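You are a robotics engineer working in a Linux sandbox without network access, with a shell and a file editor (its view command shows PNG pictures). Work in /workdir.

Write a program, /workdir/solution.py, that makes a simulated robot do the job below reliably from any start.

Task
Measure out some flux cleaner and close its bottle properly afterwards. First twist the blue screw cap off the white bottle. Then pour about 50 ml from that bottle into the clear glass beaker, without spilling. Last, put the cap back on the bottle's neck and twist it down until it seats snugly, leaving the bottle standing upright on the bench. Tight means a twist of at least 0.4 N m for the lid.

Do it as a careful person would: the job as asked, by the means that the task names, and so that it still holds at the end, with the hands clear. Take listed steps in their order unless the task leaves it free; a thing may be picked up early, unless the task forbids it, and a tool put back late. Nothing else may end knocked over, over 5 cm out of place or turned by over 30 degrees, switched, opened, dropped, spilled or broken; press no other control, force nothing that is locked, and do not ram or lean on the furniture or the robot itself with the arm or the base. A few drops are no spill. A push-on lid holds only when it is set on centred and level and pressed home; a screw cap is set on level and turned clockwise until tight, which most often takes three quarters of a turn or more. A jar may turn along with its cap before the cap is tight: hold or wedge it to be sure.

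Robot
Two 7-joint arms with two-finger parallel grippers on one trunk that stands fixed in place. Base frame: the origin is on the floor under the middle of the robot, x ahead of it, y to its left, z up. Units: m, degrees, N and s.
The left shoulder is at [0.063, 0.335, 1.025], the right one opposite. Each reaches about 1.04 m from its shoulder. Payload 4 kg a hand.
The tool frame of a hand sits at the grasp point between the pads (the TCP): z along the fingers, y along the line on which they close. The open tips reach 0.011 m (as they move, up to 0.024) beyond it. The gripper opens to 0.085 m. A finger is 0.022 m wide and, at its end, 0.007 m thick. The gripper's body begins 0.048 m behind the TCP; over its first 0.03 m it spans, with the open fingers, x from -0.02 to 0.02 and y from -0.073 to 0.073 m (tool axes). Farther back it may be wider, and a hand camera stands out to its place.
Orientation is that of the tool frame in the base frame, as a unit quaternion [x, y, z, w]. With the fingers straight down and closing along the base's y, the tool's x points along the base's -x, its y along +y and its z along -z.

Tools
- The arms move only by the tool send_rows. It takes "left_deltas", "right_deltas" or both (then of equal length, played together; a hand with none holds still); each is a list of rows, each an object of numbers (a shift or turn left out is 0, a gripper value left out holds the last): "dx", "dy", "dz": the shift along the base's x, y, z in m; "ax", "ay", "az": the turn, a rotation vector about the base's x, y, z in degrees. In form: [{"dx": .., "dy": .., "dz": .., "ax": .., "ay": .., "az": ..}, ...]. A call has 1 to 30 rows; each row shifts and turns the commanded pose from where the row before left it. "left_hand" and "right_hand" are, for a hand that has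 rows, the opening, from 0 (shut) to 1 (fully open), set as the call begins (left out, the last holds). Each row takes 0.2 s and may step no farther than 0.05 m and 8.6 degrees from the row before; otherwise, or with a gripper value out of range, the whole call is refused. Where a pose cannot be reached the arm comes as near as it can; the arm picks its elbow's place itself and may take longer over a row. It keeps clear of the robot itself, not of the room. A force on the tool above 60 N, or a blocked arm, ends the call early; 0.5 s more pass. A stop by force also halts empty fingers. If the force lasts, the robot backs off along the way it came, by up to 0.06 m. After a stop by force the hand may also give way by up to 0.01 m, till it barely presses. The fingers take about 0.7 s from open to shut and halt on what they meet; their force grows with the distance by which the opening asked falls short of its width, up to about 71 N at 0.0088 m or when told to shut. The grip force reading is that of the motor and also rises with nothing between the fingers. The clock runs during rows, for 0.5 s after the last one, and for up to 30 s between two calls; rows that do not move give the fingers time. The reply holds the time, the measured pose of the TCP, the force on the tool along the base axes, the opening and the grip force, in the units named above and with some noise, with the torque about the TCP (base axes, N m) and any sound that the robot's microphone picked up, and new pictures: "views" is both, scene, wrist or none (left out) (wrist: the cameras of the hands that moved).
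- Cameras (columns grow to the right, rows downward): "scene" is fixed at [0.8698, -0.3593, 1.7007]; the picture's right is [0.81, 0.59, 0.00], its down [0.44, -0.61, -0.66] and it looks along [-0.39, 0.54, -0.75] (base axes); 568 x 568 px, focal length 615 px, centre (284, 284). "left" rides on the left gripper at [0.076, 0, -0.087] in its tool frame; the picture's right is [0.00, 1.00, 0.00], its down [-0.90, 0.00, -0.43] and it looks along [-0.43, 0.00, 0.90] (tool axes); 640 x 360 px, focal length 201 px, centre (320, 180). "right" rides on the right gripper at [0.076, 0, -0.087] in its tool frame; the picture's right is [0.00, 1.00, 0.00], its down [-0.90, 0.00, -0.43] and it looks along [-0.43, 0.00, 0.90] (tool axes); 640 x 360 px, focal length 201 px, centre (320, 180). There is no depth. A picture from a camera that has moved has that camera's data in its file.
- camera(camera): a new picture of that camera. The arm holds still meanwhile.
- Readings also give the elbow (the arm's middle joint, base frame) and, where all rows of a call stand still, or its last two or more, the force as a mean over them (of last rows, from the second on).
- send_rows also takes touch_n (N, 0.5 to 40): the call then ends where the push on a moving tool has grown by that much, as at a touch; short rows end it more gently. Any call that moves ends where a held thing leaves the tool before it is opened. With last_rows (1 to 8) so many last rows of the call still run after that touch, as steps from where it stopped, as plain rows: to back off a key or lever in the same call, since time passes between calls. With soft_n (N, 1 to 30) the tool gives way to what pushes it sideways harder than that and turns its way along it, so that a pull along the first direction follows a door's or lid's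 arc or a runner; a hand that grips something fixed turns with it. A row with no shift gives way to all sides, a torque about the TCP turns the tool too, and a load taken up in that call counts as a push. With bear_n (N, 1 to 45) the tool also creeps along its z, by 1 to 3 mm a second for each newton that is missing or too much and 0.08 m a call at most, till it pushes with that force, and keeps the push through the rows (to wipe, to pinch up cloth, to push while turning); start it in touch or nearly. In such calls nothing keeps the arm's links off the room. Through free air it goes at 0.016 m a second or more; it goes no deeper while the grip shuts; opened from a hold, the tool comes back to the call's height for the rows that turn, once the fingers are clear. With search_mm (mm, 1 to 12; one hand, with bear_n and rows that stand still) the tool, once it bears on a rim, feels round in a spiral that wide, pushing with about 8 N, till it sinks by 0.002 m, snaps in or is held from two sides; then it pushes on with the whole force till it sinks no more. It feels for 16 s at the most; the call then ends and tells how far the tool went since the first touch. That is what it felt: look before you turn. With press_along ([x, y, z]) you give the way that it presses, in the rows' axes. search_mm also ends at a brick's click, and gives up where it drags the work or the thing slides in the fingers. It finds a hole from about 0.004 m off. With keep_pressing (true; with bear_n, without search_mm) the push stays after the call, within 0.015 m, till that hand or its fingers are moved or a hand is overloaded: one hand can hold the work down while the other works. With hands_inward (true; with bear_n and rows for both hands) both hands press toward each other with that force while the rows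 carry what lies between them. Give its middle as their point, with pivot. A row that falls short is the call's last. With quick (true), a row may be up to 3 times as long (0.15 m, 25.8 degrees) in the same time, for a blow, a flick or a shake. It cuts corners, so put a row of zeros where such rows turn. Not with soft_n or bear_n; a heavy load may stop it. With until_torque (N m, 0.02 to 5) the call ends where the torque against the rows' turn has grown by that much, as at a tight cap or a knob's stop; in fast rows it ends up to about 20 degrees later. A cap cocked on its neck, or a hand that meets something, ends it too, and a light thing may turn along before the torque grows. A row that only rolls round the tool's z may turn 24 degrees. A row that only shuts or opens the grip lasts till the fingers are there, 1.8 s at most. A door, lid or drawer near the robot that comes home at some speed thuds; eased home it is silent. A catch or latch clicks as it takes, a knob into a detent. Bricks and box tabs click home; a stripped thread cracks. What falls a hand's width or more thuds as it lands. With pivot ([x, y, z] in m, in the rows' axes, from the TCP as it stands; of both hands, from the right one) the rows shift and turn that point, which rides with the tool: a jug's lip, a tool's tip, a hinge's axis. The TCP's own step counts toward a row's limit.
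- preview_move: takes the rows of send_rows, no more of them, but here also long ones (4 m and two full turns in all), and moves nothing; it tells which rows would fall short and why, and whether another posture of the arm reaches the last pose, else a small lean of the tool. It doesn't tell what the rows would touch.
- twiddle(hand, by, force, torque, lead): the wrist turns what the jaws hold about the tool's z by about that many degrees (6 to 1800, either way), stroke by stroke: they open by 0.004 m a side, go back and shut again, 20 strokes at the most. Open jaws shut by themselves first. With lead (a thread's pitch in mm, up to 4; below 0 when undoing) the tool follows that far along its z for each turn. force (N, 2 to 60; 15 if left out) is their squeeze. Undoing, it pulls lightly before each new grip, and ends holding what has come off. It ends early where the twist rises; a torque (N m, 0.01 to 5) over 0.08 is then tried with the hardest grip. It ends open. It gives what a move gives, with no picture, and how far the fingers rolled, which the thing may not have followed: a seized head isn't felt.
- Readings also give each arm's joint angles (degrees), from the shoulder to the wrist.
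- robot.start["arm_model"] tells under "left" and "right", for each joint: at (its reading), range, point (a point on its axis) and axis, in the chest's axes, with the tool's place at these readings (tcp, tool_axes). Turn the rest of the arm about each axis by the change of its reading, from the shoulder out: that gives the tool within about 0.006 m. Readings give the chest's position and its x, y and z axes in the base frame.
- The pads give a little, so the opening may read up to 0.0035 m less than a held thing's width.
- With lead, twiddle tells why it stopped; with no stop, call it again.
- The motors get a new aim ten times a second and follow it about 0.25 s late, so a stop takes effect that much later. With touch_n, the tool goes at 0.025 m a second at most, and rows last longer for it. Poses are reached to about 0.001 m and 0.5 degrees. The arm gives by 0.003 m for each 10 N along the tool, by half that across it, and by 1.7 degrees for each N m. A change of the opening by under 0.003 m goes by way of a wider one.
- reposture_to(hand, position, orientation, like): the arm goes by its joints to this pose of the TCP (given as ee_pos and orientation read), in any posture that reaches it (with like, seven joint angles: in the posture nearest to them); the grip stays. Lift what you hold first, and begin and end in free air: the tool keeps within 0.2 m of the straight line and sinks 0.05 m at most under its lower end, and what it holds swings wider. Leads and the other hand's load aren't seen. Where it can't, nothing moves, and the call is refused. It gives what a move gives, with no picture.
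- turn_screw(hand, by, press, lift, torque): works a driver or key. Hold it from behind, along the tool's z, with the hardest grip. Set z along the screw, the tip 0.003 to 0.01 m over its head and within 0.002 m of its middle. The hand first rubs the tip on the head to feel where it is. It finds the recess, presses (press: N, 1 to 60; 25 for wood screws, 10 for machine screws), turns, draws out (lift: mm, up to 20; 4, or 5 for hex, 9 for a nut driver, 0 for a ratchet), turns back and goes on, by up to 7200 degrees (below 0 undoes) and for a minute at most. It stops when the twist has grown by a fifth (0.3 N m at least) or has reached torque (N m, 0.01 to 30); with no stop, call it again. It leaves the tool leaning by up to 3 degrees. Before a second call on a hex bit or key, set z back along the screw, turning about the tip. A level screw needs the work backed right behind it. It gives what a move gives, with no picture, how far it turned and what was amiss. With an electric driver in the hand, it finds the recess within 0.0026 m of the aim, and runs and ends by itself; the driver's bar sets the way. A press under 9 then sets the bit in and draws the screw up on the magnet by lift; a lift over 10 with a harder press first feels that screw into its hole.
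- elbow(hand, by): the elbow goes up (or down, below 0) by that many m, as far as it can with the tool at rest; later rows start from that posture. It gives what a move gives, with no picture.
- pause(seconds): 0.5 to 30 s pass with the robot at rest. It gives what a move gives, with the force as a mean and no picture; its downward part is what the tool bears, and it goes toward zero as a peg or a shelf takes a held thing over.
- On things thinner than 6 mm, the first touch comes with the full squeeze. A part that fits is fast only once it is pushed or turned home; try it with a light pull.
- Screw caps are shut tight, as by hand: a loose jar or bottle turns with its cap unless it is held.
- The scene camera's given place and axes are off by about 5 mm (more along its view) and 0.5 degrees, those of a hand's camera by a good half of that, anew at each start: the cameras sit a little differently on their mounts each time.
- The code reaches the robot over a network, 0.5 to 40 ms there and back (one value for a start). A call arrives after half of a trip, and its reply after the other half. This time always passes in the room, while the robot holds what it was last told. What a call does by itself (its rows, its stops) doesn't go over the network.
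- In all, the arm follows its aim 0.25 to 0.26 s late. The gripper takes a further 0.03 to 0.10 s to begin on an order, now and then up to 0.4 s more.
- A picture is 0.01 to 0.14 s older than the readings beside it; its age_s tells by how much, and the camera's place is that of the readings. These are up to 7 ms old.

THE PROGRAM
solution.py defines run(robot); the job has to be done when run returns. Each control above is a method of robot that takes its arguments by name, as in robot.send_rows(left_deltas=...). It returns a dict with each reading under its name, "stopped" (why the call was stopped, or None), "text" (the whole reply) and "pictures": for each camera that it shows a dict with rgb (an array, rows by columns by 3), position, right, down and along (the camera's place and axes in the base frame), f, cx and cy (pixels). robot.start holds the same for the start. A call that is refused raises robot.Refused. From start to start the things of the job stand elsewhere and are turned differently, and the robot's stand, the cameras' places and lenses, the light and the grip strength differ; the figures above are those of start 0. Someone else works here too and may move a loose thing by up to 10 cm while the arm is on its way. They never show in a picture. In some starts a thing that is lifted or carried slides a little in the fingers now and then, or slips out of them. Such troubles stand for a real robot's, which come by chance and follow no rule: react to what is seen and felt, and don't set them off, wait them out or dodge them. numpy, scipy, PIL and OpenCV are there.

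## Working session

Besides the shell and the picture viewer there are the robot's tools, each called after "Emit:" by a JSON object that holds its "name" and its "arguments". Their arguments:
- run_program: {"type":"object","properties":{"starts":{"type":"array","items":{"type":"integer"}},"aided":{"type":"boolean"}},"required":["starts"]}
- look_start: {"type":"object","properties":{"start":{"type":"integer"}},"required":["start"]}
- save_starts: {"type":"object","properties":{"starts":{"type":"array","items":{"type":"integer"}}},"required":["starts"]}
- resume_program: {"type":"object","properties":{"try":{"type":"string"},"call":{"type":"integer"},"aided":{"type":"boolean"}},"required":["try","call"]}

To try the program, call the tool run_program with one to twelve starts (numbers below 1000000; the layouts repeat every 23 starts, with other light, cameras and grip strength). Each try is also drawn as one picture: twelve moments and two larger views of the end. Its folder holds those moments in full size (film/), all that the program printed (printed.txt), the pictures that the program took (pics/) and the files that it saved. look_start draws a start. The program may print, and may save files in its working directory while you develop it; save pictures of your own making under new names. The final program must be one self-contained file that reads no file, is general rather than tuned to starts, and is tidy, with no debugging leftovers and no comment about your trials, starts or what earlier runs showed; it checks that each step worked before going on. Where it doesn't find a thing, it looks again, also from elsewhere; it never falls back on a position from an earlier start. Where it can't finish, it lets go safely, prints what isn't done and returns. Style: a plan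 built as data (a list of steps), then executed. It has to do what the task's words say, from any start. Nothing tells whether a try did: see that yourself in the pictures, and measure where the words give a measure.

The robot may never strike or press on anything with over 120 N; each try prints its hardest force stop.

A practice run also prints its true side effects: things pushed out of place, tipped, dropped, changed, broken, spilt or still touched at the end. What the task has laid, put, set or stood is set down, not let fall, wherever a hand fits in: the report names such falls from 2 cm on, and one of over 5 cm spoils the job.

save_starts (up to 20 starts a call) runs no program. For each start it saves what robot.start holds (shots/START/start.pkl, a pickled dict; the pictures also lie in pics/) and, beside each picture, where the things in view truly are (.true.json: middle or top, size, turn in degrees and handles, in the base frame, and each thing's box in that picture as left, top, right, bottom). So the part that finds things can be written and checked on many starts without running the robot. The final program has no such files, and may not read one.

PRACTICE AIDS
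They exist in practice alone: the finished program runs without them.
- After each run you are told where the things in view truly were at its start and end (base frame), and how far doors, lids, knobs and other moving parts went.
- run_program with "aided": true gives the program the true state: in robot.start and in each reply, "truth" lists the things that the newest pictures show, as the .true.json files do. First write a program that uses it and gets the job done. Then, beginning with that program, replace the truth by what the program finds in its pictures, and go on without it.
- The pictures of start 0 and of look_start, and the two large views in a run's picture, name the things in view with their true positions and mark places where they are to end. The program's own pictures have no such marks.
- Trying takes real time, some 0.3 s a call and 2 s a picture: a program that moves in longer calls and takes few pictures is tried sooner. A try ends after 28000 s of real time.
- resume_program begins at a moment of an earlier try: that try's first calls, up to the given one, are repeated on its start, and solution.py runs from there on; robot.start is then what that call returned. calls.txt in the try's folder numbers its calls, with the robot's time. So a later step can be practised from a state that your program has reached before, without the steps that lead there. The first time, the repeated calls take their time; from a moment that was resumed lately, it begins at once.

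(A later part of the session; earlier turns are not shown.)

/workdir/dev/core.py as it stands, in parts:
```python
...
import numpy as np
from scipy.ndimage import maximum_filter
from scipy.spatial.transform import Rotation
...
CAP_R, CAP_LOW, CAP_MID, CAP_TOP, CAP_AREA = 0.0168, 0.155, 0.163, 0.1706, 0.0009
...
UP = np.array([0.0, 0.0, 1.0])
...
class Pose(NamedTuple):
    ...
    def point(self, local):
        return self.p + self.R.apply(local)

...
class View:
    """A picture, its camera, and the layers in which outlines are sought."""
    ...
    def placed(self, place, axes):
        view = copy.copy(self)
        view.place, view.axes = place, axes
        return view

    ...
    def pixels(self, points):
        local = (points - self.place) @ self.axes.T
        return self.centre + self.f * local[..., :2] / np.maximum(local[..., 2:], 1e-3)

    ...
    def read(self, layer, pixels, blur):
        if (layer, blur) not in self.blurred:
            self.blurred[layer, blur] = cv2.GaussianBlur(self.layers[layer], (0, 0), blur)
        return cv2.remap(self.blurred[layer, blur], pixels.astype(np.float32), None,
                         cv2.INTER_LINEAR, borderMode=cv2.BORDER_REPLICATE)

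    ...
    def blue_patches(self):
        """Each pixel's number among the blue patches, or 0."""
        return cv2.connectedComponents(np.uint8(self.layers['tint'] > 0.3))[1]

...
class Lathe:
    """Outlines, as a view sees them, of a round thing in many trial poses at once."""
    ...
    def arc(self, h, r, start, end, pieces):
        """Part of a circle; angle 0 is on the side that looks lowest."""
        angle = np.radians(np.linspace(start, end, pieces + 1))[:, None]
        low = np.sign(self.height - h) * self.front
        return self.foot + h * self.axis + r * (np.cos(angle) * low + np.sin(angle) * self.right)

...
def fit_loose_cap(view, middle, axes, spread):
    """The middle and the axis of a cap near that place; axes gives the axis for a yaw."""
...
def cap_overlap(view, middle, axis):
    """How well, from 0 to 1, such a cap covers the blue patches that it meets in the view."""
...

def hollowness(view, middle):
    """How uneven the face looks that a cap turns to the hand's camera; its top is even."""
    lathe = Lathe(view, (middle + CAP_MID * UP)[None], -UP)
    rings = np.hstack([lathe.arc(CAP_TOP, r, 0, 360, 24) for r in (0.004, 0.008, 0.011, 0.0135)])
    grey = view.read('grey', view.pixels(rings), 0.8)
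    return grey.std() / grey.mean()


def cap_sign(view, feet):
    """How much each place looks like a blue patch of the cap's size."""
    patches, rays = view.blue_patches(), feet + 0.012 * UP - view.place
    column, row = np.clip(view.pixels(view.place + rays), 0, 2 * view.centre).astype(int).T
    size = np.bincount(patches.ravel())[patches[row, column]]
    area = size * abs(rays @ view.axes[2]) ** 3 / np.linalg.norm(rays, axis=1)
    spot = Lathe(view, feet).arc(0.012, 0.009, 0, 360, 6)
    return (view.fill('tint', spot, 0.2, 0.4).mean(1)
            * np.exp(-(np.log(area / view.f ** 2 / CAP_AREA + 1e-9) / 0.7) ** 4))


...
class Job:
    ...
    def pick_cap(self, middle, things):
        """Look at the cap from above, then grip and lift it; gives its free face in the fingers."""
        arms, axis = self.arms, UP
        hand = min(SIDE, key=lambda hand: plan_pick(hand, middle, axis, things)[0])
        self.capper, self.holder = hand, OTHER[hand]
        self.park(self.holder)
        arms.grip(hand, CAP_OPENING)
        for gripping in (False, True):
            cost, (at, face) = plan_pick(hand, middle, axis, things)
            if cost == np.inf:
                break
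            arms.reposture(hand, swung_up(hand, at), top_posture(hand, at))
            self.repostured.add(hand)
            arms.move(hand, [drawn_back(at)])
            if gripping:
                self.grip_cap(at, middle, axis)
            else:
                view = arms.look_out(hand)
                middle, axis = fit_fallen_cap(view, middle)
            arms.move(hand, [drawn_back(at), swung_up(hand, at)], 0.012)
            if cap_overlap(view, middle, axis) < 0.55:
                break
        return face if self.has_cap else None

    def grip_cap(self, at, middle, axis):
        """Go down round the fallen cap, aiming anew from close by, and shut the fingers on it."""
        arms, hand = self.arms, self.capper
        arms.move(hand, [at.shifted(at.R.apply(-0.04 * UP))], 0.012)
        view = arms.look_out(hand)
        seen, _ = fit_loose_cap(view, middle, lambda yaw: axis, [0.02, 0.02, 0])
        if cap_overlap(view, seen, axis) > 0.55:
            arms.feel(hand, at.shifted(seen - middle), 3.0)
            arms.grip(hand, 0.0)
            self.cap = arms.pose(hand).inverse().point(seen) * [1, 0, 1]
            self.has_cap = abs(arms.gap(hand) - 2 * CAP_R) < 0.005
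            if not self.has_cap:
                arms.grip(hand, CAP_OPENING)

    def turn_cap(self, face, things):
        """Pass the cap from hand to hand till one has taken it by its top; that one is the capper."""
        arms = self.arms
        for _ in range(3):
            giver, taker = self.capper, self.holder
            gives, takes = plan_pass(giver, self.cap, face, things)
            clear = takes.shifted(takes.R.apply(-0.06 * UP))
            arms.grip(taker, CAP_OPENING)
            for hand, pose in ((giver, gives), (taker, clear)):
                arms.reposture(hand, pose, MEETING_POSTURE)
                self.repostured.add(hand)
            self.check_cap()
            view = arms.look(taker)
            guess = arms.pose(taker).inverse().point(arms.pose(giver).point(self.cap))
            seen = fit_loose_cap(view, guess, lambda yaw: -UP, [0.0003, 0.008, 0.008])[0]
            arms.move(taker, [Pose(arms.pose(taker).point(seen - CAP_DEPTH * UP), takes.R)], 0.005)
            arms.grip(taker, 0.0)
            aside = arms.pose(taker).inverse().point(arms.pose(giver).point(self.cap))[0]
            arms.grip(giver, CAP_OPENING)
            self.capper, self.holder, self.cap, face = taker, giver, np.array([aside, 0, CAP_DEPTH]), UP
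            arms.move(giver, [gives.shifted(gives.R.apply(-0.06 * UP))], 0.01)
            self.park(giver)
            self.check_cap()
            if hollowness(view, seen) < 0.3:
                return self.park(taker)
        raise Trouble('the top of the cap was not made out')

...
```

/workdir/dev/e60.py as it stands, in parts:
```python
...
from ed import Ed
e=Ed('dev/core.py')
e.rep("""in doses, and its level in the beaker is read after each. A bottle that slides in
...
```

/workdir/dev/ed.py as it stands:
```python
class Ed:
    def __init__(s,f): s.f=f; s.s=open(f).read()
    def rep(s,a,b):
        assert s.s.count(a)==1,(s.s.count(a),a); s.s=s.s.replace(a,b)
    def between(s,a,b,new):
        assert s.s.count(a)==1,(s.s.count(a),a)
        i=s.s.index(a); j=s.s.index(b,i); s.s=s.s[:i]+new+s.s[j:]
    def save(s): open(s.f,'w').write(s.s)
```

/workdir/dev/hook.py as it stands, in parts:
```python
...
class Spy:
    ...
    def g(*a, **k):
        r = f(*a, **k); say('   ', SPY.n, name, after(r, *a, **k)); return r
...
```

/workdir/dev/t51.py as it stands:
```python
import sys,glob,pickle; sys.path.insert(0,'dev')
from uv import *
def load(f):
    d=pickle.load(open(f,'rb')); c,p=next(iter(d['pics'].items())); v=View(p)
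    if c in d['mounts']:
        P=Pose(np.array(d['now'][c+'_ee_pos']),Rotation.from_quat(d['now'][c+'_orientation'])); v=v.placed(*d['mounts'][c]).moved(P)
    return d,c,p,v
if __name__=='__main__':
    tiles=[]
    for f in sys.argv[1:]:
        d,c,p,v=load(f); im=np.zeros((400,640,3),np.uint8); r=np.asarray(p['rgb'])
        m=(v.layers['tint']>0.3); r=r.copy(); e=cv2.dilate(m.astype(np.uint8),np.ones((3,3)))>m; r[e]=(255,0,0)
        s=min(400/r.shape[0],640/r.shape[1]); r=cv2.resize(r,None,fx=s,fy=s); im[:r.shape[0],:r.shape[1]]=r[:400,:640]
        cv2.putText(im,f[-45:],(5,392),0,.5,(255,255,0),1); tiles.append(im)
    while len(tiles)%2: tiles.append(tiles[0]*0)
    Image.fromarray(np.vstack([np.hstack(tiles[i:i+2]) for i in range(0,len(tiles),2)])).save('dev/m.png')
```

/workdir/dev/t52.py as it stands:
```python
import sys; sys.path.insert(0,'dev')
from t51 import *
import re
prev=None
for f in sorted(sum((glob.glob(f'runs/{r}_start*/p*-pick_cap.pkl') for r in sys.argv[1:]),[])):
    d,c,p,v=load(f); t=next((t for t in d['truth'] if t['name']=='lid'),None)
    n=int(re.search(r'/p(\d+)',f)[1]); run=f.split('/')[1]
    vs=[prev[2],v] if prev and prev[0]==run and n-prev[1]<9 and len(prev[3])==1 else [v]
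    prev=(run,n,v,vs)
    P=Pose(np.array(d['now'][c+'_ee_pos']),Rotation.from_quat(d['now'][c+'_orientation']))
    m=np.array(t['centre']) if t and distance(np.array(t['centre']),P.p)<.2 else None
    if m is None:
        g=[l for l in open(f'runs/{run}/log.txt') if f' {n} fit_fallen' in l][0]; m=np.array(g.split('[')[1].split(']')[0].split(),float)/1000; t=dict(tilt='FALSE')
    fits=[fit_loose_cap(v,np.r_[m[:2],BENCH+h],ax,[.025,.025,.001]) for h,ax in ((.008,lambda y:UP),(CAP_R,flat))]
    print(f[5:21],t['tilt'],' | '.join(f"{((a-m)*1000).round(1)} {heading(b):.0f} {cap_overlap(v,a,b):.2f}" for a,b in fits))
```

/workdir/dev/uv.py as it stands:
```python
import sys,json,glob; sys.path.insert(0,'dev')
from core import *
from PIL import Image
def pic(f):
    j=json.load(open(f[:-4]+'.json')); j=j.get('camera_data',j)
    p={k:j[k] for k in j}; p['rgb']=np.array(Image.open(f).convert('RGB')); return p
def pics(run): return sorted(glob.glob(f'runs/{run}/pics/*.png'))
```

View /workdir/dev/m.png

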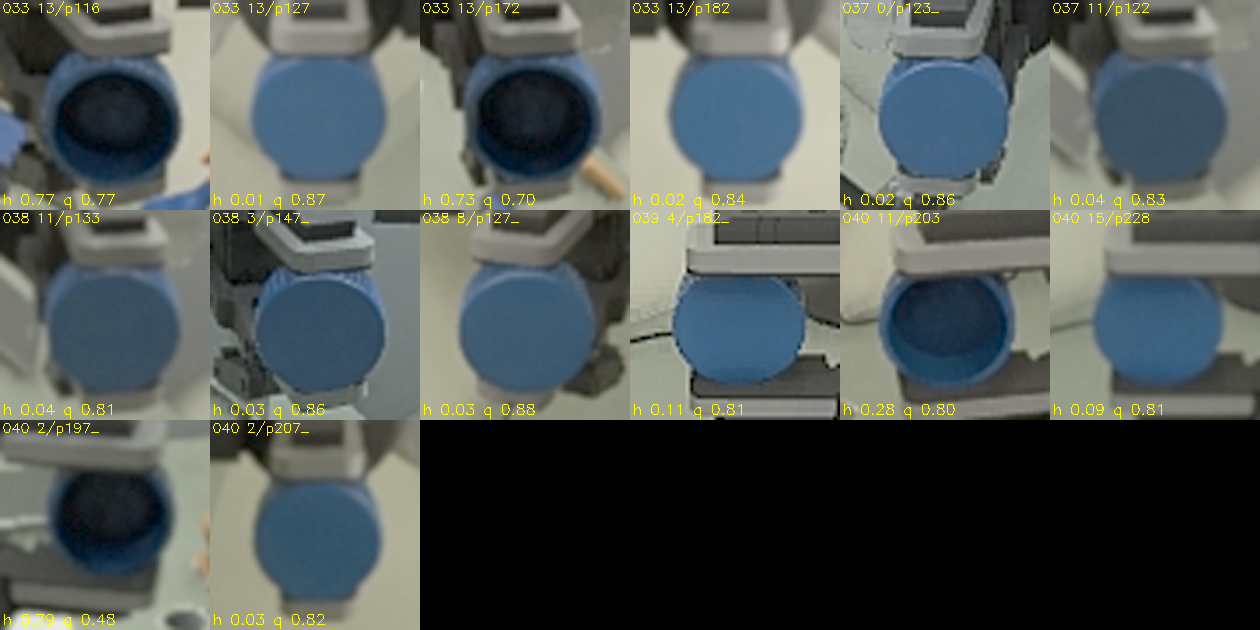

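```bash
cd /workdir && cat > dev/t55.py <<'E'
import sys; sys.path.insert(0,'dev')
from t51 import *
for f in sorted(sum((glob.glob(f'runs/{r}_start*/p*-turn_cap.pkl') for r in sys.argv[1:]),[])):
    d,c,p,v=load(f); v=View(p).placed(*d['mounts'][c])
    seen,_=fit_loose_cap(v,np.array([0,0,.0755]),lambda y:-UP,[.0003,.008,.008])
    lathe = Lathe(v, (seen + CAP_MID * UP)[None], -UP)
    out=[]
    for rs in ((0.004, 0.008, 0.011, 0.0135),(0.003,0.006,0.009,0.012)):
        rings = np.hstack([lathe.arc(CAP_TOP, r, 0, 360, 24) for r in rs]); g=v.read('grey', v.pixels(rings), 0.8)[0]; out.append(g.std()/g.mean())
    inner=np.median(v.read('grey', v.pixels(np.hstack([lathe.arc(CAP_TOP, r, 0, 360, 24) for r in (0.002,0.005)])), 0.8))
    for r in (0.0135,0.0145,0.0155):
        rim=np.median(v.read('grey', v.pixels(lathe.arc(CAP_TOP, r, -110, 110, 24)), 0.8)); out.append(np.log(rim/inner))
    print(f[5:22],np.round(out,2))
E
python dev/t55.py 031 032 033 037 038 039 040
```

```text
032_start13/p115_ [0.63 0.39 0.46 1.08 1.37]
032_start13/p125_ [ 0.04  0.02 -0.02 -0.03  0.04]
033_start13/p116_ [0.65 0.4  0.56 1.19 1.42]
033_start13/p127_ [ 0.01  0.01 -0.02 -0.    0.07]
033_start13/p172_ [0.66 0.42 0.59 1.13 1.32]
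033_start13/p182_ [0.03 0.02 0.03 0.02 0.03]
037_start0/p123_f [0.01 0.01 0.02 0.04 0.11]
037_start11/p122_ [0.02 0.01 0.03 0.13 0.26]
038_start11/p133_ [0.03 0.01 0.02 0.15 0.23]
038_start3/p147_f [0.01 0.01 0.   0.06 0.24]
038_start8/p127_f [0.02 0.02 0.02 0.06 0.1 ]
039_start4/p182_f [ 0.12  0.09 -0.09 -0.08  0.01]
040_start11/p203_ [0.25 0.21 0.02 0.54 0.94]
040_start15/p228_ [ 0.1   0.07 -0.03 -0.04  0.02]
040_start2/p197_f [0.59 0.39 0.55 1.02 1.62]
040_start2/p207_f [0.05 0.02 0.07 0.08 0.14]
```

```bash
cd /workdir && python - <<'E'
import sys; sys.path.insert(0,'dev')
from ed import Ed
e=Ed('dev/core.py')
e.between("def hollowness(","def cap_sign",'''def hollowness(view, middle):
    """How many times brighter the rim is than the middle of the face that a cap turns to the hand."""
    lathe = Lathe(view, (middle + CAP_MID * UP)[None], -UP)
    rim, inside = (view.read('grey', view.pixels(lathe.arc(CAP_TOP, r, -110, 110, 24)), 0.8)
                   for r in (0.015, 0.002))
    return np.median(rim) / np.median(inside)


''')
e.rep("hollowness(view, seen) < 0.3:","hollowness(view, seen) < 1.5:")
e.save()
s=open('dev/t55.py').read()
s=s[:s.index("    lathe =")]+"    print(f[5:22],round(float(hollowness(v,seen)),2),end='; ')\n"
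open('dev/t55.py','w').write(s)
E
python dev/t55.py 031 032 033 037 038 039 040; cat dev/core.py dev/hook.py dev/fault5.py > solution.py && python -c "import solution" && rm -f log.txt
```

```text
032_start13/p115_ 2.93; 032_start13/p125_ 0.99; 033_start13/p116_ 3.24; 033_start13/p127_ 1.01; 033_start13/p172_ 2.92; 033_start13/p182_ 1.0; 037_start0/p123_f 1.08; 037_start11/p122_ 1.23; 038_start11/p133_ 1.22; 038_start3/p147_f 1.17; 038_start8/p127_f 1.08; 039_start4/p182_f 0.95; 040_start11/p203_ 2.07; 040_start15/p228_ 0.97; 040_start2/p197_f 3.21; 040_start2/p207_f 1.07; 
```

Emit:
{"name": "run_program", "arguments": {"starts": [1,6,7,10,12,14,16,17], "aided": true}}

```text
start 1: the program ran to its end; ended at 575 s after 305 calls; force stops 0; side effects: none; picture: runs/041_start1/film.png
truly, at the start (base frame, m): flux cleaner bottle middle [0.724, -0.019, 0.984], turned 13.0 degrees; lab beaker middle [0.928, -0.022, 0.947], turned -125.0 degrees; lot card middle [0.56, 0.27, 0.9], turned -93.0 degrees; lid middle [0.724, -0.019, 1.063], turned 13.0 degrees
truly, at the end (base frame, m): flux cleaner bottle middle [0.726, -0.019, 0.984], turned 10.0 degrees; lab beaker middle [0.928, -0.022, 0.947], turned -125.0 degrees; lot card middle [0.56, 0.43, 0.9], turned -88.0 degrees; lot card middle [0.56, 0.27, 0.9], turned -93.0 degrees; parts scale tare button middle [0.524, 0.615, 0.919], slid to -0.0 (shut 0.0, open 0.002); marker pen middle [0.57, -0.5, 0.909], turned -70.0 degrees
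truly, parts that move: parts scale tare button slides from 0 (shut) to 2 (open) mm: -0 at the start, -0 to -0 on the way, -0 at the end; flux cleaner spray bottle trigger turns from 0 (shut) to 20 (open) degrees: -0 at the start, -0 to -0 on the way, -0 at the end; desk fan vanes turns from 0 (shut) to 180 (open) degrees: 0 at the start, 0 to 0 on the way, 0 at the end
Not done: screw the cap back on (the fallen cap was not found within reach).
Not done: stand the bottle on the bench (an earlier step failed).

start 6: the program ran to its end; ended at 369 s after 213 calls; force stops 0; side effects: wash/cap on the floor; picture: runs/041_start6/film.png
truly, at the start (base frame, m): flux cleaner bottle middle [0.814, 0.093, 0.984], turned -80.0 degrees; lab beaker middle [0.831, -0.052, 0.947], turned -133.0 degrees; steel parts dish middle [0.683, -0.17, 0.921], turned -90.0 degrees
truly, at the end (base frame, m): flux cleaner bottle middle [0.813, 0.093, 0.984], turned -86.0 degrees; lab beaker middle [0.831, -0.052, 0.947], turned -133.0 degrees; marker pen middle [0.721, -0.397, 0.909], turned -61.0 degrees
truly, parts that move: flux cleaner spray bottle trigger turns from 0 (shut) to 20 (open) degrees: -0 at the start, -0 to -0 on the way, -0 at the end; right side bench drawer slides from 0 (shut) to 415 (open) mm: 0 at the start, 0 to 0 on the way, 0 at the end; desk fan vanes turns from 0 (shut) to 180 (open) degrees: 0 at the start, 0 to 0 on the way, 0 at the end; desk fan speed dial turns from 0 (shut) to 120 (open) degrees: 0 at the start, 0 to 0 on the way, 0 at the end; parts scale tare button slides from 0 (shut) to 2 (open) mm: -0 at the start, -0 to -0 on the way, -0 at the end
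Not done: screw the cap back on (the fallen cap was not found within reach).
Not done: stand the bottle on the bench (an earlier step failed).

start 7: the program ran to its end; ended at 467 s after 251 calls; force stops 0; side effects: wash/cap on the floor; wash/cap was dropped, not set down; picture: runs/041_start7/film.png
truly, at the start (base frame, m): flux cleaner bottle middle [0.731, 0.2, 0.984], turned 114.0 degrees; lab beaker middle [0.909, 0.193, 0.947], turned -92.0 degrees; lid middle [0.731, 0.2, 1.063], turned 114.0 degrees
truly, at the end (base frame, m): flux cleaner bottle middle [0.731, 0.2, 0.984], turned 124.0 degrees; lab beaker middle [0.909, 0.193, 0.947], turned -92.0 degrees; marker pen middle [0.669, -0.417, 0.908], turned -69.0 degrees
truly, parts that move: flux cleaner spray bottle trigger turns from 0 (shut) to 20 (open) degrees: -0 at the start, -0 to -0 on the way, -0 at the end; left side bench drawer slides from 0 (shut) to 415 (open) mm: 0 at the start, 0 to 0 on the way, 0 at the end; right side bench drawer slides from 0 (shut) to 415 (open) mm: 0 at the start, 0 to 0 on the way, 0 at the end; desk fan vanes turns from 0 (shut) to 180 (open) degrees: 0 at the start, 0 to 0 on the way, 0 at the end; desk fan speed dial turns from 0 (shut) to 120 (open) degrees: 0 at the start, 0 to 0 on the way, 0 at the end; parts scale tare button slides from 0 (shut) to 2 (open) mm: -0 at the start, -0 to -0 on the way, -0 at the end
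Not done: screw the cap back on (the fallen cap was not found within reach).
Not done: stand the bottle on the bench (an earlier step failed).

start 10: the program ran to its end; ended at 587 s after 314 calls; force stops 0; side effects: none; picture: runs/041_start10/film.png
truly, at the start (base frame, m): flux cleaner bottle middle [0.837, -0.059, 0.984], turned 87.0 degrees; lab beaker middle [0.873, 0.041, 0.947], turned -87.0 degrees
truly, at the end (base frame, m): flux cleaner bottle middle [0.836, -0.059, 0.984], turned 70.0 degrees; lab beaker middle [0.873, 0.041, 0.947], turned -87.0 degrees; lid middle [0.836, -0.059, 1.063], turned 168.0 degrees; steel parts dish middle [0.682, -0.27, 0.921], turned -90.0 degrees; flux cleaner spray bottle trigger middle [0.982, 0.141, 1.08], turned to -0.0 degrees (shut 0.0, open 20.0); flux cleaner spray bottle middle [0.982, 0.11, 1.012], turned -90.0 degrees; lot card middle [0.71, 0.43, 0.9], turned -88.0 degrees
truly, parts that move: flux cleaner spray bottle trigger turns from 0 (shut) to 20 (open) degrees: -0 at the start, -0 to -0 on the way, -0 at the end; left side bench drawer slides from 0 (shut) to 415 (open) mm: 0 at the start, 0 to 0 on the way, 0 at the end; parts scale tare button slides from 0 (shut) to 2 (open) mm: -0 at the start, -0 to -0 on the way, -0 at the end
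Done: about 50 ml poured, cap tight, bottle standing.

start 12: the program ran to its end; ended at 491 s after 251 calls; force stops 0; side effects: none; picture: runs/041_start12/film.png
truly, at the start (base frame, m): flux cleaner bottle middle [0.701, 0.189, 0.984], turned 29.0 degrees; lab beaker middle [0.843, 0.031, 0.947], turned -68.0 degrees; lid middle [0.701, 0.189, 1.063], turned 29.0 degrees
truly, at the end (base frame, m): flux cleaner bottle middle [0.7, 0.186, 0.984], turned 24.0 degrees; lab beaker middle [0.843, 0.031, 0.947], turned -69.0 degrees
truly, parts that move: left side bench drawer slides from 0 (shut) to 415 (open) mm: 0 at the start, 0 to 0 on the way, 0 at the end; flux cleaner spray bottle trigger turns from 0 (shut) to 20 (open) degrees: -0 at the start, -0 to -0 on the way, -0 at the end; parts scale tare button slides from 0 (shut) to 2 (open) mm: -0 at the start, -0 to -0 on the way, -0 at the end
Not done: screw the cap back on (the fallen cap was not found within reach).
Not done: stand the bottle on the bench (an earlier step failed).

start 14: the program ran to its end; ended at 527 s after 256 calls; force stops 0; side effects: none; picture: runs/041_start14/film.png
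truly, at the start (base frame, m): flux cleaner bottle middle [0.772, 0.113, 0.984], turned 98.0 degrees; lab beaker middle [0.928, 0.052, 0.947], turned 89.0 degrees
truly, at the end (base frame, m): flux cleaner bottle middle [0.771, 0.112, 0.984], turned 99.0 degrees; lab beaker middle [0.928, 0.052, 0.947], turned 89.0 degrees; lid middle [0.771, 0.112, 1.063], turned -148.0 degrees; steel parts dish middle [0.76, -0.061, 0.921], turned -90.0 degrees; lot card middle [0.71, 0.37, 0.9], turned -93.0 degrees
truly, parts that move: flux cleaner spray bottle trigger turns from 0 (shut) to 20 (open) degrees: -0 at the start, -0 to -0 on the way, -0 at the end; left side bench drawer slides from 0 (shut) to 415 (open) mm: 0 at the start, 0 to 0 on the way, 0 at the end; parts scale tare button slides from 0 (shut) to 2 (open) mm: -0 at the start, -0 to -0 on the way, -0 at the end
Done: about 52 ml poured, cap tight, bottle standing.

start 16: the program ran to its end; ended at 576 s after 298 calls; force stops 0; side effects: none; picture: runs/041_start16/film.png
truly, at the start (base frame, m): flux cleaner bottle middle [0.985, 0.02, 0.984], turned 170.0 degrees; lab beaker middle [0.842, 0.113, 0.947], turned -80.0 degrees
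truly, at the end (base frame, m): flux cleaner bottle middle [0.971, -0.008, 0.984], turned 164.0 degrees; lab beaker middle [0.842, 0.113, 0.947], turned -80.0 degrees; lid middle [0.971, -0.008, 1.063], turned -159.0 degrees; steel parts dish middle [0.886, -0.17, 0.921], turned -90.0 degrees; flux cleaner spray bottle trigger middle [1.186, 0.241, 1.08], turned to -0.0 degrees (shut 0.0, open 20.0); flux cleaner spray bottle middle [1.186, 0.21, 1.012], turned -90.0 degrees
truly, parts that move: flux cleaner spray bottle trigger turns from 0 (shut) to 20 (open) degrees: -0 at the start, -0 to -0 on the way, -0 at the end; left side bench drawer slides from 0 (shut) to 415 (open) mm: 0 at the start, 0 to 0 on the way, 0 at the end; parts scale tare button slides from 0 (shut) to 2 (open) mm: -0 at the start, -0 to -0 on the way, -0 at the end; desk fan vanes turns from 0 (shut) to 180 (open) degrees: 0 at the start, 0 to 0 on the way, 0 at the end; desk fan speed dial turns from 0 (shut) to 120 (open) degrees: 0 at the start, 0 to 0 on the way, 0 at the end
Done: about 51 ml poured, cap tight, bottle standing.

start 17: the program ran to its end; ended at 384 s after 215 calls; force stops 0; side effects: none; picture: runs/041_start17/film.png
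truly, at the start (base frame, m): flux cleaner bottle middle [0.812, 0.227, 0.984], turned 55.0 degrees; lab beaker middle [0.681, 0.06, 0.947], turned 143.0 degrees
truly, at the end (base frame, m): flux cleaner bottle middle [0.81, 0.229, 0.984], turned 67.0 degrees; lab beaker middle [0.681, 0.06, 0.947], turned 143.0 degrees; lot card middle [0.71, 0.32, 0.9], turned -93.0 degrees
truly, parts that move: flux cleaner spray bottle trigger turns from 0 (shut) to 20 (open) degrees: -0 at the start, -0 to -0 on the way, -0 at the end; left side bench drawer slides from 0 (shut) to 415 (open) mm: 0 at the start, 0 to 0 on the way, 0 at the end; parts scale tare button slides from 0 (shut) to 2 (open) mm: -0 at the start, -0 to -0 on the way, -0 at the end; right side bench drawer slides from 0 (shut) to 415 (open) mm: 0 at the start, 0 to 0 on the way, 0 at the end
Not done: screw the cap back on (the fallen cap was not found within reach).
Not done: stand the bottle on the bench (an earlier step failed).
```

```bash
cd /workdir && for k in 1 6 7 10 12 14 16 17; do echo == $k; awk '/FAULT/{f=1} f' runs/041_start$k/log.txt | grep "FAULT\|cap_sign\|fit_fallen\|pick_cap\|hollow\|TROUBLE\|grip_cap" | grep -v "strength 0.[0-4]\|earlier step\|staged\|not found within" | sed "s/, 'foot_top.*//; s/'centre': //" | cut -c1-170; done
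```

```text
== 1
FAULT drop from [0.71 0.45 1.18] to [0.79 0.5  0.91] {[0.791, 0.502, 0.908], 'yaw': -144.0, 'tilt': 180
    146 scan cap_sign [792. 509.] err [1. 7.] strength 1.97
    169 fit_fallen_cap [789.47 502.38 908.99] axis [0. 0. 1.] q 0.89 err [-1.53  0.38  0.99] {[0.791, 0.502, 0.908], 'yaw': -144.0, 'tilt': 180
180 371.8 pick_cap/grip_cap send_rows  lid IN HAND [-0.7 -0.1 18.6] tilt 180;  
181 375.4 fetch_cap/pick_cap send_rows  lid IN HAND [-62.1  -6.1 151. ] tilt 180; stopped in row 16 (left hand): the held thing left the tool; the commanded pose is now t
!!! TROUBLE 181 Slipped ('what the left hand held has slipped',) ['recap', 'fetch_cap', 'pick_cap'] [-11.9, 38.2, 2.3, 52.5, -0.9, 64.6, -1.1] [36.7, -15.4, 19.8, 93.0, 3
    190 scan cap_sign [759. 503.] err [8. 5.] strength 1.00
    196 fit_fallen_cap [748.87 497.64 908.99] axis [0. 0. 1.] q 0.86 err [-2.13 -0.36  0.99] {[0.751, 0.498, 0.908], 'yaw': -140.0, 'tilt': 180
204 424.3 pick_cap/grip_cap send_rows  stopped in row 9 (left hand): the force on the tool changed by as much as was asked; the commanded pose now lies on the row's line,
205 426.0 pick_cap/grip_cap send_rows  lid IN HAND [-0.2 -0.2 37.9] tilt 180;  
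    208 pick_cap None left gap 0.0531
    217 scan cap_sign [732. 473.] err [-19. -25.] strength 0.57
    227 scan cap_sign [729. 476.] err [-22. -22.] strength 0.77
    234 fit_fallen_cap [750.02 498.11 908.71] axis [0. 0. 1.] q 0.73 err [-0.98  0.11  0.71] {[0.751, 0.498, 0.908], 'yaw': -140.0, 'tilt': 180
241 493.3 pick_cap/grip_cap send_rows  stopped in row 9 (left hand): the force on the tool changed by as much as was asked; the commanded pose now lies on the row's line,
    244 pick_cap None left gap 0.0531
== 6
FAULT drop from [ 0.72 -0.47  1.18] to [ 0.73 -0.47  1.17] {[0.73, -0.475, 1.169], 'yaw': -108.0, 'tilt': 39
    159 scan cap_sign [981. 203.] err [251. 678.] strength 0.59
    181 scan cap_sign [981. 203.] err [251. 678.] strength 0.57
    190 scan cap_sign [972. 182.] err [242. 657.] strength 0.61
    211 scan cap_sign [984. 203.] err [254. 678.] strength 0.52
== 7
FAULT drop from [ 0.72 -0.47  1.18] to [ 0.73 -0.47  1.17] {[0.73, -0.471, 1.17], 'yaw': 90.0, 'tilt': 39
!!! TROUBLE 80 Slipped ('the bottle has slid too far in the fingers',) ['pour', 'go_to_beaker', 'check_hold'] [55.3, 60.1, 75.4, 99.6, 5.7, -26.5, -1.6] [9.6, -13.9, 2.5,
== 10
FAULT drop from [0.67 0.34 1.19] to [0.67 0.33 0.91] {[0.669, 0.333, 0.908], 'yaw': 40.0, 'tilt': 1
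    123 scan cap_sign [663. 335.] err [-6.  2.] strength 1.00
    148 fit_fallen_cap [668.4 333.  909. ] axis [0. 0. 1.] q 0.82 err [-0.6 -0.   1. ] {[0.669, 0.333, 0.908], 'yaw': 40.0, 'tilt': 1
158 298.1 pick_cap/grip_cap send_rows  lid IN HAND [ 0.3 -0.1 15.7] tilt 0;  
    160 pick_cap [-0. -0.  1.] left gap 0.0334
!!! TROUBLE 162 Slipped ('what the left hand held has slipped',) ['recap', 'fetch_cap', 'turn_cap'] [-23.3, 50.0, -62.2, 76.6, -32.6, 37.6, 125.4] [50.5, -17.4, 27.6, 93.
    172 scan cap_sign [759. -64.] err [1. 4.] strength 2.03
    180 fit_fallen_cap [760.28 -67.99 907.  ] axis [0. 0. 1.] q 0.90 err [ 2.28  0.01 -1.  ] {[0.758, -0.068, 0.908], 'yaw': -124.0, 'tilt': 180
191 357.0 pick_cap/grip_cap send_rows  lid IN HAND [ 6.  -0.5 18.3] tilt 180;  
    193 pick_cap [ 0.34 -0.    0.94] right gap 0.0334
    203 hollowness 1.098 seen [ 0.01  3.41 75.02] true in capper [ 0.14 -0.31 16.5 ] cap [-0.04  0.   15.5 ]
!!! TROUBLE 230 Slipped ('the bottle has slid too far in the fingers',) ['recap', 'fetch_cap', 'take_bottle', 'check_hold'] [-4.4, 27.1, -3.0, 62.4, 31.9, 57.4, 133.0] [-
== 12
FAULT drop from [0.68 0.35 1.19] to [0.79 0.26 0.91] {[0.786, 0.258, 0.908], 'yaw': 34.0, 'tilt': 180
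    110 scan cap_sign [795. 263.] err [9. 5.] strength 1.99
    134 fit_fallen_cap [784.7  259.3  908.93] axis [0. 0. 1.] q 0.53 err [-1.3   1.3   0.93] {[0.786, 0.258, 0.908], 'yaw': 34.0, 'tilt': 180
    136 pick_cap None left gap 0.0533
    155 scan cap_sign [936. 311.] err [150.  53.] strength 0.99
    161 fit_fallen_cap [934.77 312.86 907.  ] axis [0. 0. 1.] q 0.14 err [148.77  54.86  -1.  ] {[0.786, 0.258, 0.908], 'yaw': 34.0, 'tilt': 180
    163 pick_cap None left gap 0.0533
    193 scan cap_sign [969. 335.] err [183.  77.] strength 0.93
    200 fit_fallen_cap [974.49 310.89 907.  ] axis [0. 0. 1.] q 0.12 err [188.49  52.89  -1.  ] {[0.786, 0.258, 0.908], 'yaw': 34.0, 'tilt': 180
    201 pick_cap None left gap 0.0533
    210 scan cap_sign [792. 260.] err [6. 2.] strength 1.99
    216 fit_fallen_cap [784.96 257.14 909.  ] axis [0. 0. 1.] q 0.57 err [-1.04 -0.86  1.  ] {[0.786, 0.258, 0.908], 'yaw': 34.0, 'tilt': 180
    223 pick_cap None left gap 0.0533
    242 scan cap_sign [933. 317.] err [147.  59.] strength 0.71
    249 fit_fallen_cap [935.4  312.05 907.  ] axis [0. 0. 1.] q 0.14 err [149.4   54.05  -1.  ] {[0.786, 0.258, 0.908], 'yaw': 34.0, 'tilt': 180
    250 pick_cap None left gap 0.0533
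== 14
FAULT drop from [0.71 0.43 1.18] to [0.75 0.46 0.91] {[0.754, 0.461, 0.908], 'yaw': 106.0, 'tilt': 1
    116 scan cap_sign [759. 467.] err [5. 6.] strength 2.00
    140 fit_fallen_cap [753.02 461.9  909.  ] axis [0. 0. 1.] q 0.88 err [-0.98  0.9   1.  ] {[0.754, 0.461, 0.908], 'yaw': 106.0, 'tilt': 1
151 304.1 pick_cap/grip_cap send_rows  lid IN HAND [ 1.3 -0.2 18.3] tilt 1;  
    152 pick_cap [-0.17 -0.    0.98] left gap 0.0334
    166 hollowness 3.308 seen [-1.18 -0.64 75.83] true in capper [ 0.31 -0.27 14.4 ] cap [ 0.12  0.   15.5 ]
    176 hollowness 0.990 seen [-0.05 -0.22 73.89] true in capper [ 0.21 -0.35 16.9 ] cap [ 0.1  0.  15.5]
== 16
FAULT drop from [0.71 0.44 1.18] to [0.81 0.54 0.91] {[0.811, 0.542, 0.908], 'yaw': 71.0, 'tilt': 179
    126 scan cap_sign [822. 548.] err [11.  6.] strength 1.00
    153 fit_fallen_cap [809.84 541.55 908.8 ] axis [0. 0. 1.] q 0.88 err [-1.16 -0.45  0.8 ] {[0.811, 0.542, 0.908], 'yaw': 71.0, 'tilt': 179
162 320.4 pick_cap/grip_cap send_rows  lid IN HAND [-2.1 -0.2 18.7] tilt 179;  
    165 pick_cap [-0.34 -0.    0.94] left gap 0.0332
!!! TROUBLE 168 Slipped ('what the left hand held has slipped',) ['recap', 'fetch_cap', 'turn_cap'] [-18.8, 37.0, -23.9, 31.6, -16.3, 92.7, 65.9] [36.4, -15.6, 19.3, 93.4
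    177 scan cap_sign [723. 341.] err [-1. -4.] strength 1.99
    184 fit_fallen_cap [722.87 344.74 907.  ] axis [0. 0. 1.] q 0.84 err [-1.13 -0.26 -1.  ] {[0.724, 0.345, 0.908], 'yaw': -22.0, 'tilt': 180
193 382.7 pick_cap/grip_cap send_rows  lid IN HAND [-0.5 -0.3 16.4] tilt 179;  
    194 pick_cap [-0.17 -0.    0.98] left gap 0.0334
    207 hollowness 1.081 seen [ 0.33  0.06 74.58] true in capper [-0.1   0.06 17.1 ] cap [ 0.38  0.   15.5 ]
== 17
FAULT drop from [ 0.69 -0.39  1.19] to [ 1.11 -0.38  0.92] {[1.108, -0.379, 0.917], 'yaw': -160.0, 'tilt': 90
    136 scan cap_sign [930. 320.] err [-178.  699.] strength 0.97
    158 fit_fallen_cap [922.76 312.55 907.06] axis [0. 0. 1.] q 0.12 err [-185.24  691.55   -9.94] {[1.108, -0.379, 0.917], 'yaw': -160.0, 'tilt': 90
    159 pick_cap None left gap 0.053
```

```bash
cd /workdir && python dev/t51.py runs/041_start12/p134*.pkl runs/041_start12/p216*.pkl runs/041_start1/p196*.pkl runs/041_start1/p20[2-3]*grip_cap.pkl
```

```text
(no output)
```

View /workdir/dev/m.png

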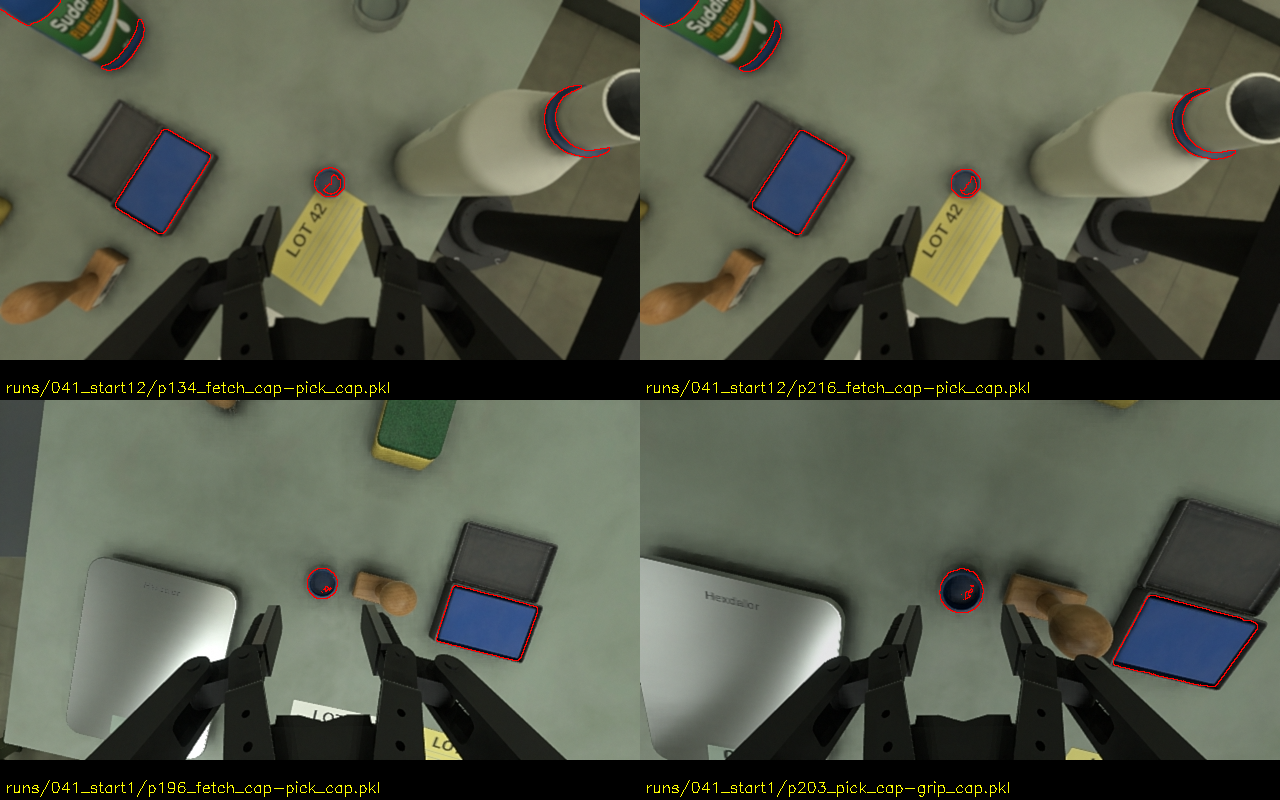

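```bash
cd /workdir && python - <<'E'
import sys; sys.path.insert(0,'dev')
from ed import Ed
e=Ed('dev/core.py')
e.rep("from scipy.ndimage import maximum_filter","from scipy.ndimage import binary_fill_holes, maximum_filter")
e.rep("cv2.connectedComponents(np.uint8(self.layers['tint'] > 0.3))[1]","cv2.connectedComponents(np.uint8(binary_fill_holes(self.layers['tint'] > 0.3)))[1]")
e.rep("for gripping in (False, True):","for gripping in (False, True, True):")
e.rep('''                self.grip_cap(at, middle, axis)
''','''                self.grip_cap(at, middle, axis)
                things = things + [(at.point([0, y, 0]), 0.005, 0.03) for y in (-0.05, 0.05)]
''')
e.rep('''            if cap_overlap(view, middle, axis) < 0.55:
                break
''','''            if self.has_cap or cap_overlap(view, middle, axis) < 0.5:
                break
''')
e.rep("if cap_overlap(view, seen, axis) > 0.55:","if cap_overlap(view, seen, axis) > 0.5:")
e.rep('''        """Look at the cap from above, then grip and lift it; gives its free face in the fingers."""
''','''        """Look at the cap from above, then grip it, if need be from two sides; gives its free face."""
''')
e.save()
E
python dev/t52.py 041 2>&1 | cut -c1-110; cat dev/core.py dev/hook.py dev/fault5.py > solution.py && python -c "import solution" && rm -f log.txt
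```

```text
041_start1/p169_ 180 [-1.5  0.4  1. ] 0 0.89 | [-5.  -2.2  7.8] -142 0.59
041_start1/p196_ 180 [-2.1 -0.3  1. ] 0 0.89 | [-4.6 -1.8  7.8] -153 0.63
041_start1/p234_ 180 [-1.   0.2  1. ] 0 0.89 | [-4.8  2.1  7.8] -24 0.61
041_start10/p148 1 [-0.6 -0.   1. ] 0 0.82 | [ 0.3 -0.1  7.8] 174 0.83
041_start10/p180 180 [ 2.2 -0.  -1. ] 0 0.90 | [-5.   1.8  7.8] -17 0.88
041_start12/p134 180 [-1.2  1.3  0.9] 0 0.84 | [1.  7.5 7.8] -110 0.49
041_start12/p161 180 [18.7 -8.  -1. ] 0 0.02 | [0.1 5.4 7.9] 60 0.02
041_start12/p200 180 [-19.3 -25.    1. ] 0 0.00 | [ 25.  -25.    9.8] 29 0.00
041_start12/p216 180 [-1.1 -0.9  1. ] 0 0.81 | [-1.   1.6  7.8] 46 0.60
041_start12/p249 180 [15.4 -5.7 -0.6] 0 0.04 | [0.2 7.4 7.8] 57 0.04
041_start14/p140 1 [-1.   0.9  1. ] 0 0.88 | [3.6 1.7 9.8] -169 0.69
041_start16/p153 179 [-1.2 -0.5  0.9] 0 0.88 | [ 3.2 -2.9  7.8] 156 0.56
041_start16/p184 180 [-1.2 -0.3 -1. ] 0 0.85 | [-3.7 -0.5  7.8] -180 0.72
041_start17/p158 FALSE [-0.6  1.1 -0. ] 0 0.13 | [0.9 4.9 8.8] 174 0.11
```

Emit:
{"name": "run_program", "arguments": {"starts": [1,12,22,21,18,19], "aided": true}}

```text
start 1: the program ran to its end; ended at 708 s after 329 calls; force stops 0; side effects: none; picture: runs/042_start1/film.png
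truly, at the start (base frame, m): flux cleaner bottle middle [0.724, -0.019, 0.984], turned 13.0 degrees; lab beaker middle [0.928, -0.022, 0.947], turned -125.0 degrees; lot card middle [0.56, 0.27, 0.9], turned -93.0 degrees; lid middle [0.724, -0.019, 1.063], turned 13.0 degrees
truly, at the end (base frame, m): flux cleaner bottle middle [0.721, -0.021, 0.984], turned 10.0 degrees; lab beaker middle [0.928, -0.022, 0.947], turned -125.0 degrees; lot card middle [0.56, 0.43, 0.9], turned -88.0 degrees; marker pen middle [0.57, -0.5, 0.909], turned -70.0 degrees; lot card middle [0.56, 0.27, 0.9], turned -93.0 degrees
truly, parts that move: parts scale tare button slides from 0 (shut) to 2 (open) mm: -0 at the start, -0 to -0 on the way, -0 at the end; flux cleaner spray bottle trigger turns from 0 (shut) to 20 (open) degrees: -0 at the start, -0 to -0 on the way, -0 at the end; desk fan vanes turns from 0 (shut) to 180 (open) degrees: 0 at the start, 0 to 0 on the way, 0 at the end; desk fan speed dial turns from 0 (shut) to 120 (open) degrees: 0 at the start, 0 to 0 on the way, 0 at the end
Not done: screw the cap back on (the cap has slipped out of the fingers).
Not done: stand the bottle on the bench (an earlier step failed).

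start 12: the program ran to its end; ended at 465 s after 235 calls; force stops 0; side effects: none; picture: runs/042_start12/film.png
truly, at the start (base frame, m): flux cleaner bottle middle [0.701, 0.189, 0.984], turned 29.0 degrees; lab beaker middle [0.843, 0.031, 0.947], turned -68.0 degrees; lid middle [0.701, 0.189, 1.063], turned 29.0 degrees
truly, at the end (base frame, m): flux cleaner bottle middle [0.702, 0.191, 0.984], turned 17.0 degrees; lab beaker middle [0.843, 0.031, 0.947], turned -69.0 degrees; lid middle [0.702, 0.191, 1.063], turned 28.0 degrees; lot card middle [0.76, 0.32, 0.9], turned -93.0 degrees; lot card middle [0.76, 0.48, 0.9], turned -88.0 degrees; ink pad middle [0.99, 0.35, 0.908], turned -90.0 degrees
truly, parts that move: left side bench drawer slides from 0 (shut) to 415 (open) mm: 0 at the start, 0 to 0 on the way, 0 at the end; flux cleaner spray bottle trigger turns from 0 (shut) to 20 (open) degrees: -0 at the start, -0 to -0 on the way, -0 at the end; parts scale tare button slides from 0 (shut) to 2 (open) mm: -0 at the start, -0 to -0 on the way, -0 at the end; desk fan vanes turns from 0 (shut) to 180 (open) degrees: 0 at the start, 0 to 0 on the way, 0 at the end; right side bench drawer slides from 0 (shut) to 415 (open) mm: 0 at the start, 0 to 0 on the way, 0 at the end
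Done: about 51 ml poured, cap tight, bottle standing.

start 22: the program ran to its end; ended at 395 s after 226 calls; force stops 0; side effects: wash/cap on the floor; marker was pushed out of place; picture: runs/042_start22/film.png
truly, at the start (base frame, m): flux cleaner bottle middle [0.641, 0.014, 0.984], turned -3.0 degrees; lab beaker middle [0.659, 0.189, 0.947], turned 31.0 degrees; lid middle [0.641, 0.014, 1.063], turned -3.0 degrees
truly, at the end (base frame, m): flux cleaner bottle middle [0.642, 0.015, 0.984], turned -4.0 degrees; lab beaker middle [0.659, 0.189, 0.947], turned 31.0 degrees; lot card middle [0.71, 0.32, 0.9], turned -93.0 degrees
truly, parts that move: right side bench drawer slides from 0 (shut) to 415 (open) mm: 0 at the start, 0 to 0 on the way, 0 at the end; desk fan vanes turns from 0 (shut) to 180 (open) degrees: 0 at the start, 0 to 0 on the way, 0 at the end; flux cleaner spray bottle trigger turns from 0 (shut) to 20 (open) degrees: -0 at the start, -0 to -0 on the way, -0 at the end; parts scale tare button slides from 0 (shut) to 2 (open) mm: -0 at the start, -0 to -0 on the way, -0 at the end; left side bench drawer slides from 0 (shut) to 415 (open) mm: 0 at the start, 0 to 0 on the way, 0 at the end
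Not done: screw the cap back on (the fallen cap was not found within reach).
Not done: stand the bottle on the bench (an earlier step failed).

start 21: the program ran to its end; ended at 567 s after 283 calls; force stops 0; side effects: wash/cap on the floor; wash/cap was dropped, not set down; picture: runs/042_start21/film.png
truly, at the start (base frame, m): flux cleaner bottle middle [0.801, 0.114, 0.984], turned -132.0 degrees; lab beaker middle [0.801, -0.088, 0.947], turned 17.0 degrees
truly, at the end (base frame, m): flux cleaner bottle middle [0.799, 0.114, 0.984], turned -121.0 degrees; lab beaker middle [0.801, -0.088, 0.947], turned 17.0 degrees; lot card middle [0.71, 0.32, 0.9], turned -93.0 degrees
truly, parts that move: flux cleaner spray bottle trigger turns from 0 (shut) to 20 (open) degrees: -0 at the start, -0 to -0 on the way, -0 at the end; left side bench drawer slides from 0 (shut) to 415 (open) mm: 0 at the start, 0 to 0 on the way, 0 at the end; right side bench drawer slides from 0 (shut) to 415 (open) mm: 0 at the start, 0 to 0 on the way, 0 at the end; desk fan vanes turns from 0 (shut) to 180 (open) degrees: 0 at the start, 0 to 0 on the way, 0 at the end; desk fan speed dial turns from 0 (shut) to 120 (open) degrees: 0 at the start, 0 to 0 on the way, 0 at the end; parts scale tare button slides from 0 (shut) to 2 (open) mm: -0 at the start, -0 to -0 on the way, -0 at the end
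Not done: screw the cap back on (the fallen cap was not found within reach).
Not done: stand the bottle on the bench (an earlier step failed).

start 18: the program ran to its end; ended at 508 s after 237 calls; force stops 0; side effects: none; picture: runs/042_start18/film.png
truly, at the start (base frame, m): flux cleaner bottle middle [0.814, 0.11, 0.984], turned 36.0 degrees; lab beaker middle [0.78, -0.06, 0.947], turned 37.0 degrees
truly, at the end (base frame, m): flux cleaner bottle middle [0.815, 0.109, 0.984], turned 35.0 degrees; lab beaker middle [0.78, -0.06, 0.947], turned 37.0 degrees; lid middle [0.815, 0.109, 1.063], turned 165.0 degrees; flux cleaner spray bottle trigger middle [1.01, 0.198, 1.08], turned to -0.0 degrees (shut 0.0, open 20.0); lot card middle [0.66, 0.27, 0.9], turned -93.0 degrees; flux cleaner spray bottle middle [1.01, 0.167, 1.012], turned -90.0 degrees; ink pad middle [0.89, 0.3, 0.908], turned -90.0 degrees; steel parts dish middle [0.71, -0.212, 0.921], turned -90.0 degrees; rubber stamp middle [0.86, 0.43, 0.939], turned -90.0 degrees; lot card middle [0.66, 0.43, 0.9], turned -88.0 degrees; parts scale tare button middle [0.624, 0.615, 0.919], slid to -0.0 (shut 0.0, open 0.002)
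truly, parts that move: flux cleaner spray bottle trigger turns from 0 (shut) to 20 (open) degrees: -0 at the start, -0 to -0 on the way, -0 at the end; left side bench drawer slides from 0 (shut) to 415 (open) mm: 0 at the start, 0 to 0 on the way, 0 at the end; parts scale tare button slides from 0 (shut) to 2 (open) mm: -0 at the start, -0 to -0 on the way, -0 at the end; right side bench drawer slides from 0 (shut) to 415 (open) mm: 0 at the start, 0 to 0 on the way, 0 at the end; desk fan speed dial turns from 0 (shut) to 120 (open) degrees: 0 at the start, 0 to 0 on the way, 0 at the end; desk fan vanes turns from 0 (shut) to 180 (open) degrees: 0 at the start, 0 to 0 on the way, 0 at the end
Done: about 48 ml poured, cap tight, bottle standing.

start 19: the program ran to its end; ended at 557 s after 286 calls; force stops 0; side effects: marker was pushed out of place; picture: runs/042_start19/film.png
truly, at the start (base frame, m): flux cleaner bottle middle [0.861, 0.185, 0.984], turned -31.0 degrees; lab beaker middle [0.827, -0.118, 0.947], turned 62.0 degrees
truly, at the end (base frame, m): flux cleaner bottle middle [0.861, 0.184, 0.984], turned -25.0 degrees; lab beaker middle [0.827, -0.118, 0.947], turned 62.0 degrees; lid middle [0.696, -0.338, 0.908], turned -26.0 degrees; marker pen middle [0.711, -0.454, 0.908], turned -68.0 degrees; lot card middle [0.71, 0.32, 0.9], turned -93.0 degrees
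truly, parts that move: flux cleaner spray bottle trigger turns from 0 (shut) to 20 (open) degrees: -0 at the start, -0 to -0 on the way, -0 at the end; left side bench drawer slides from 0 (shut) to 415 (open) mm: 0 at the start, 0 to 0 on the way, 0 at the end; right side bench drawer slides from 0 (shut) to 415 (open) mm: 0 at the start, 0 to 0 on the way, 0 at the end; parts scale tare button slides from 0 (shut) to 2 (open) mm: -0 at the start, -0 to -0 on the way, -0 at the end
Not done: screw the cap back on (the fallen cap was not found within reach).
Not done: stand the bottle on the bench (an earlier step failed).
```

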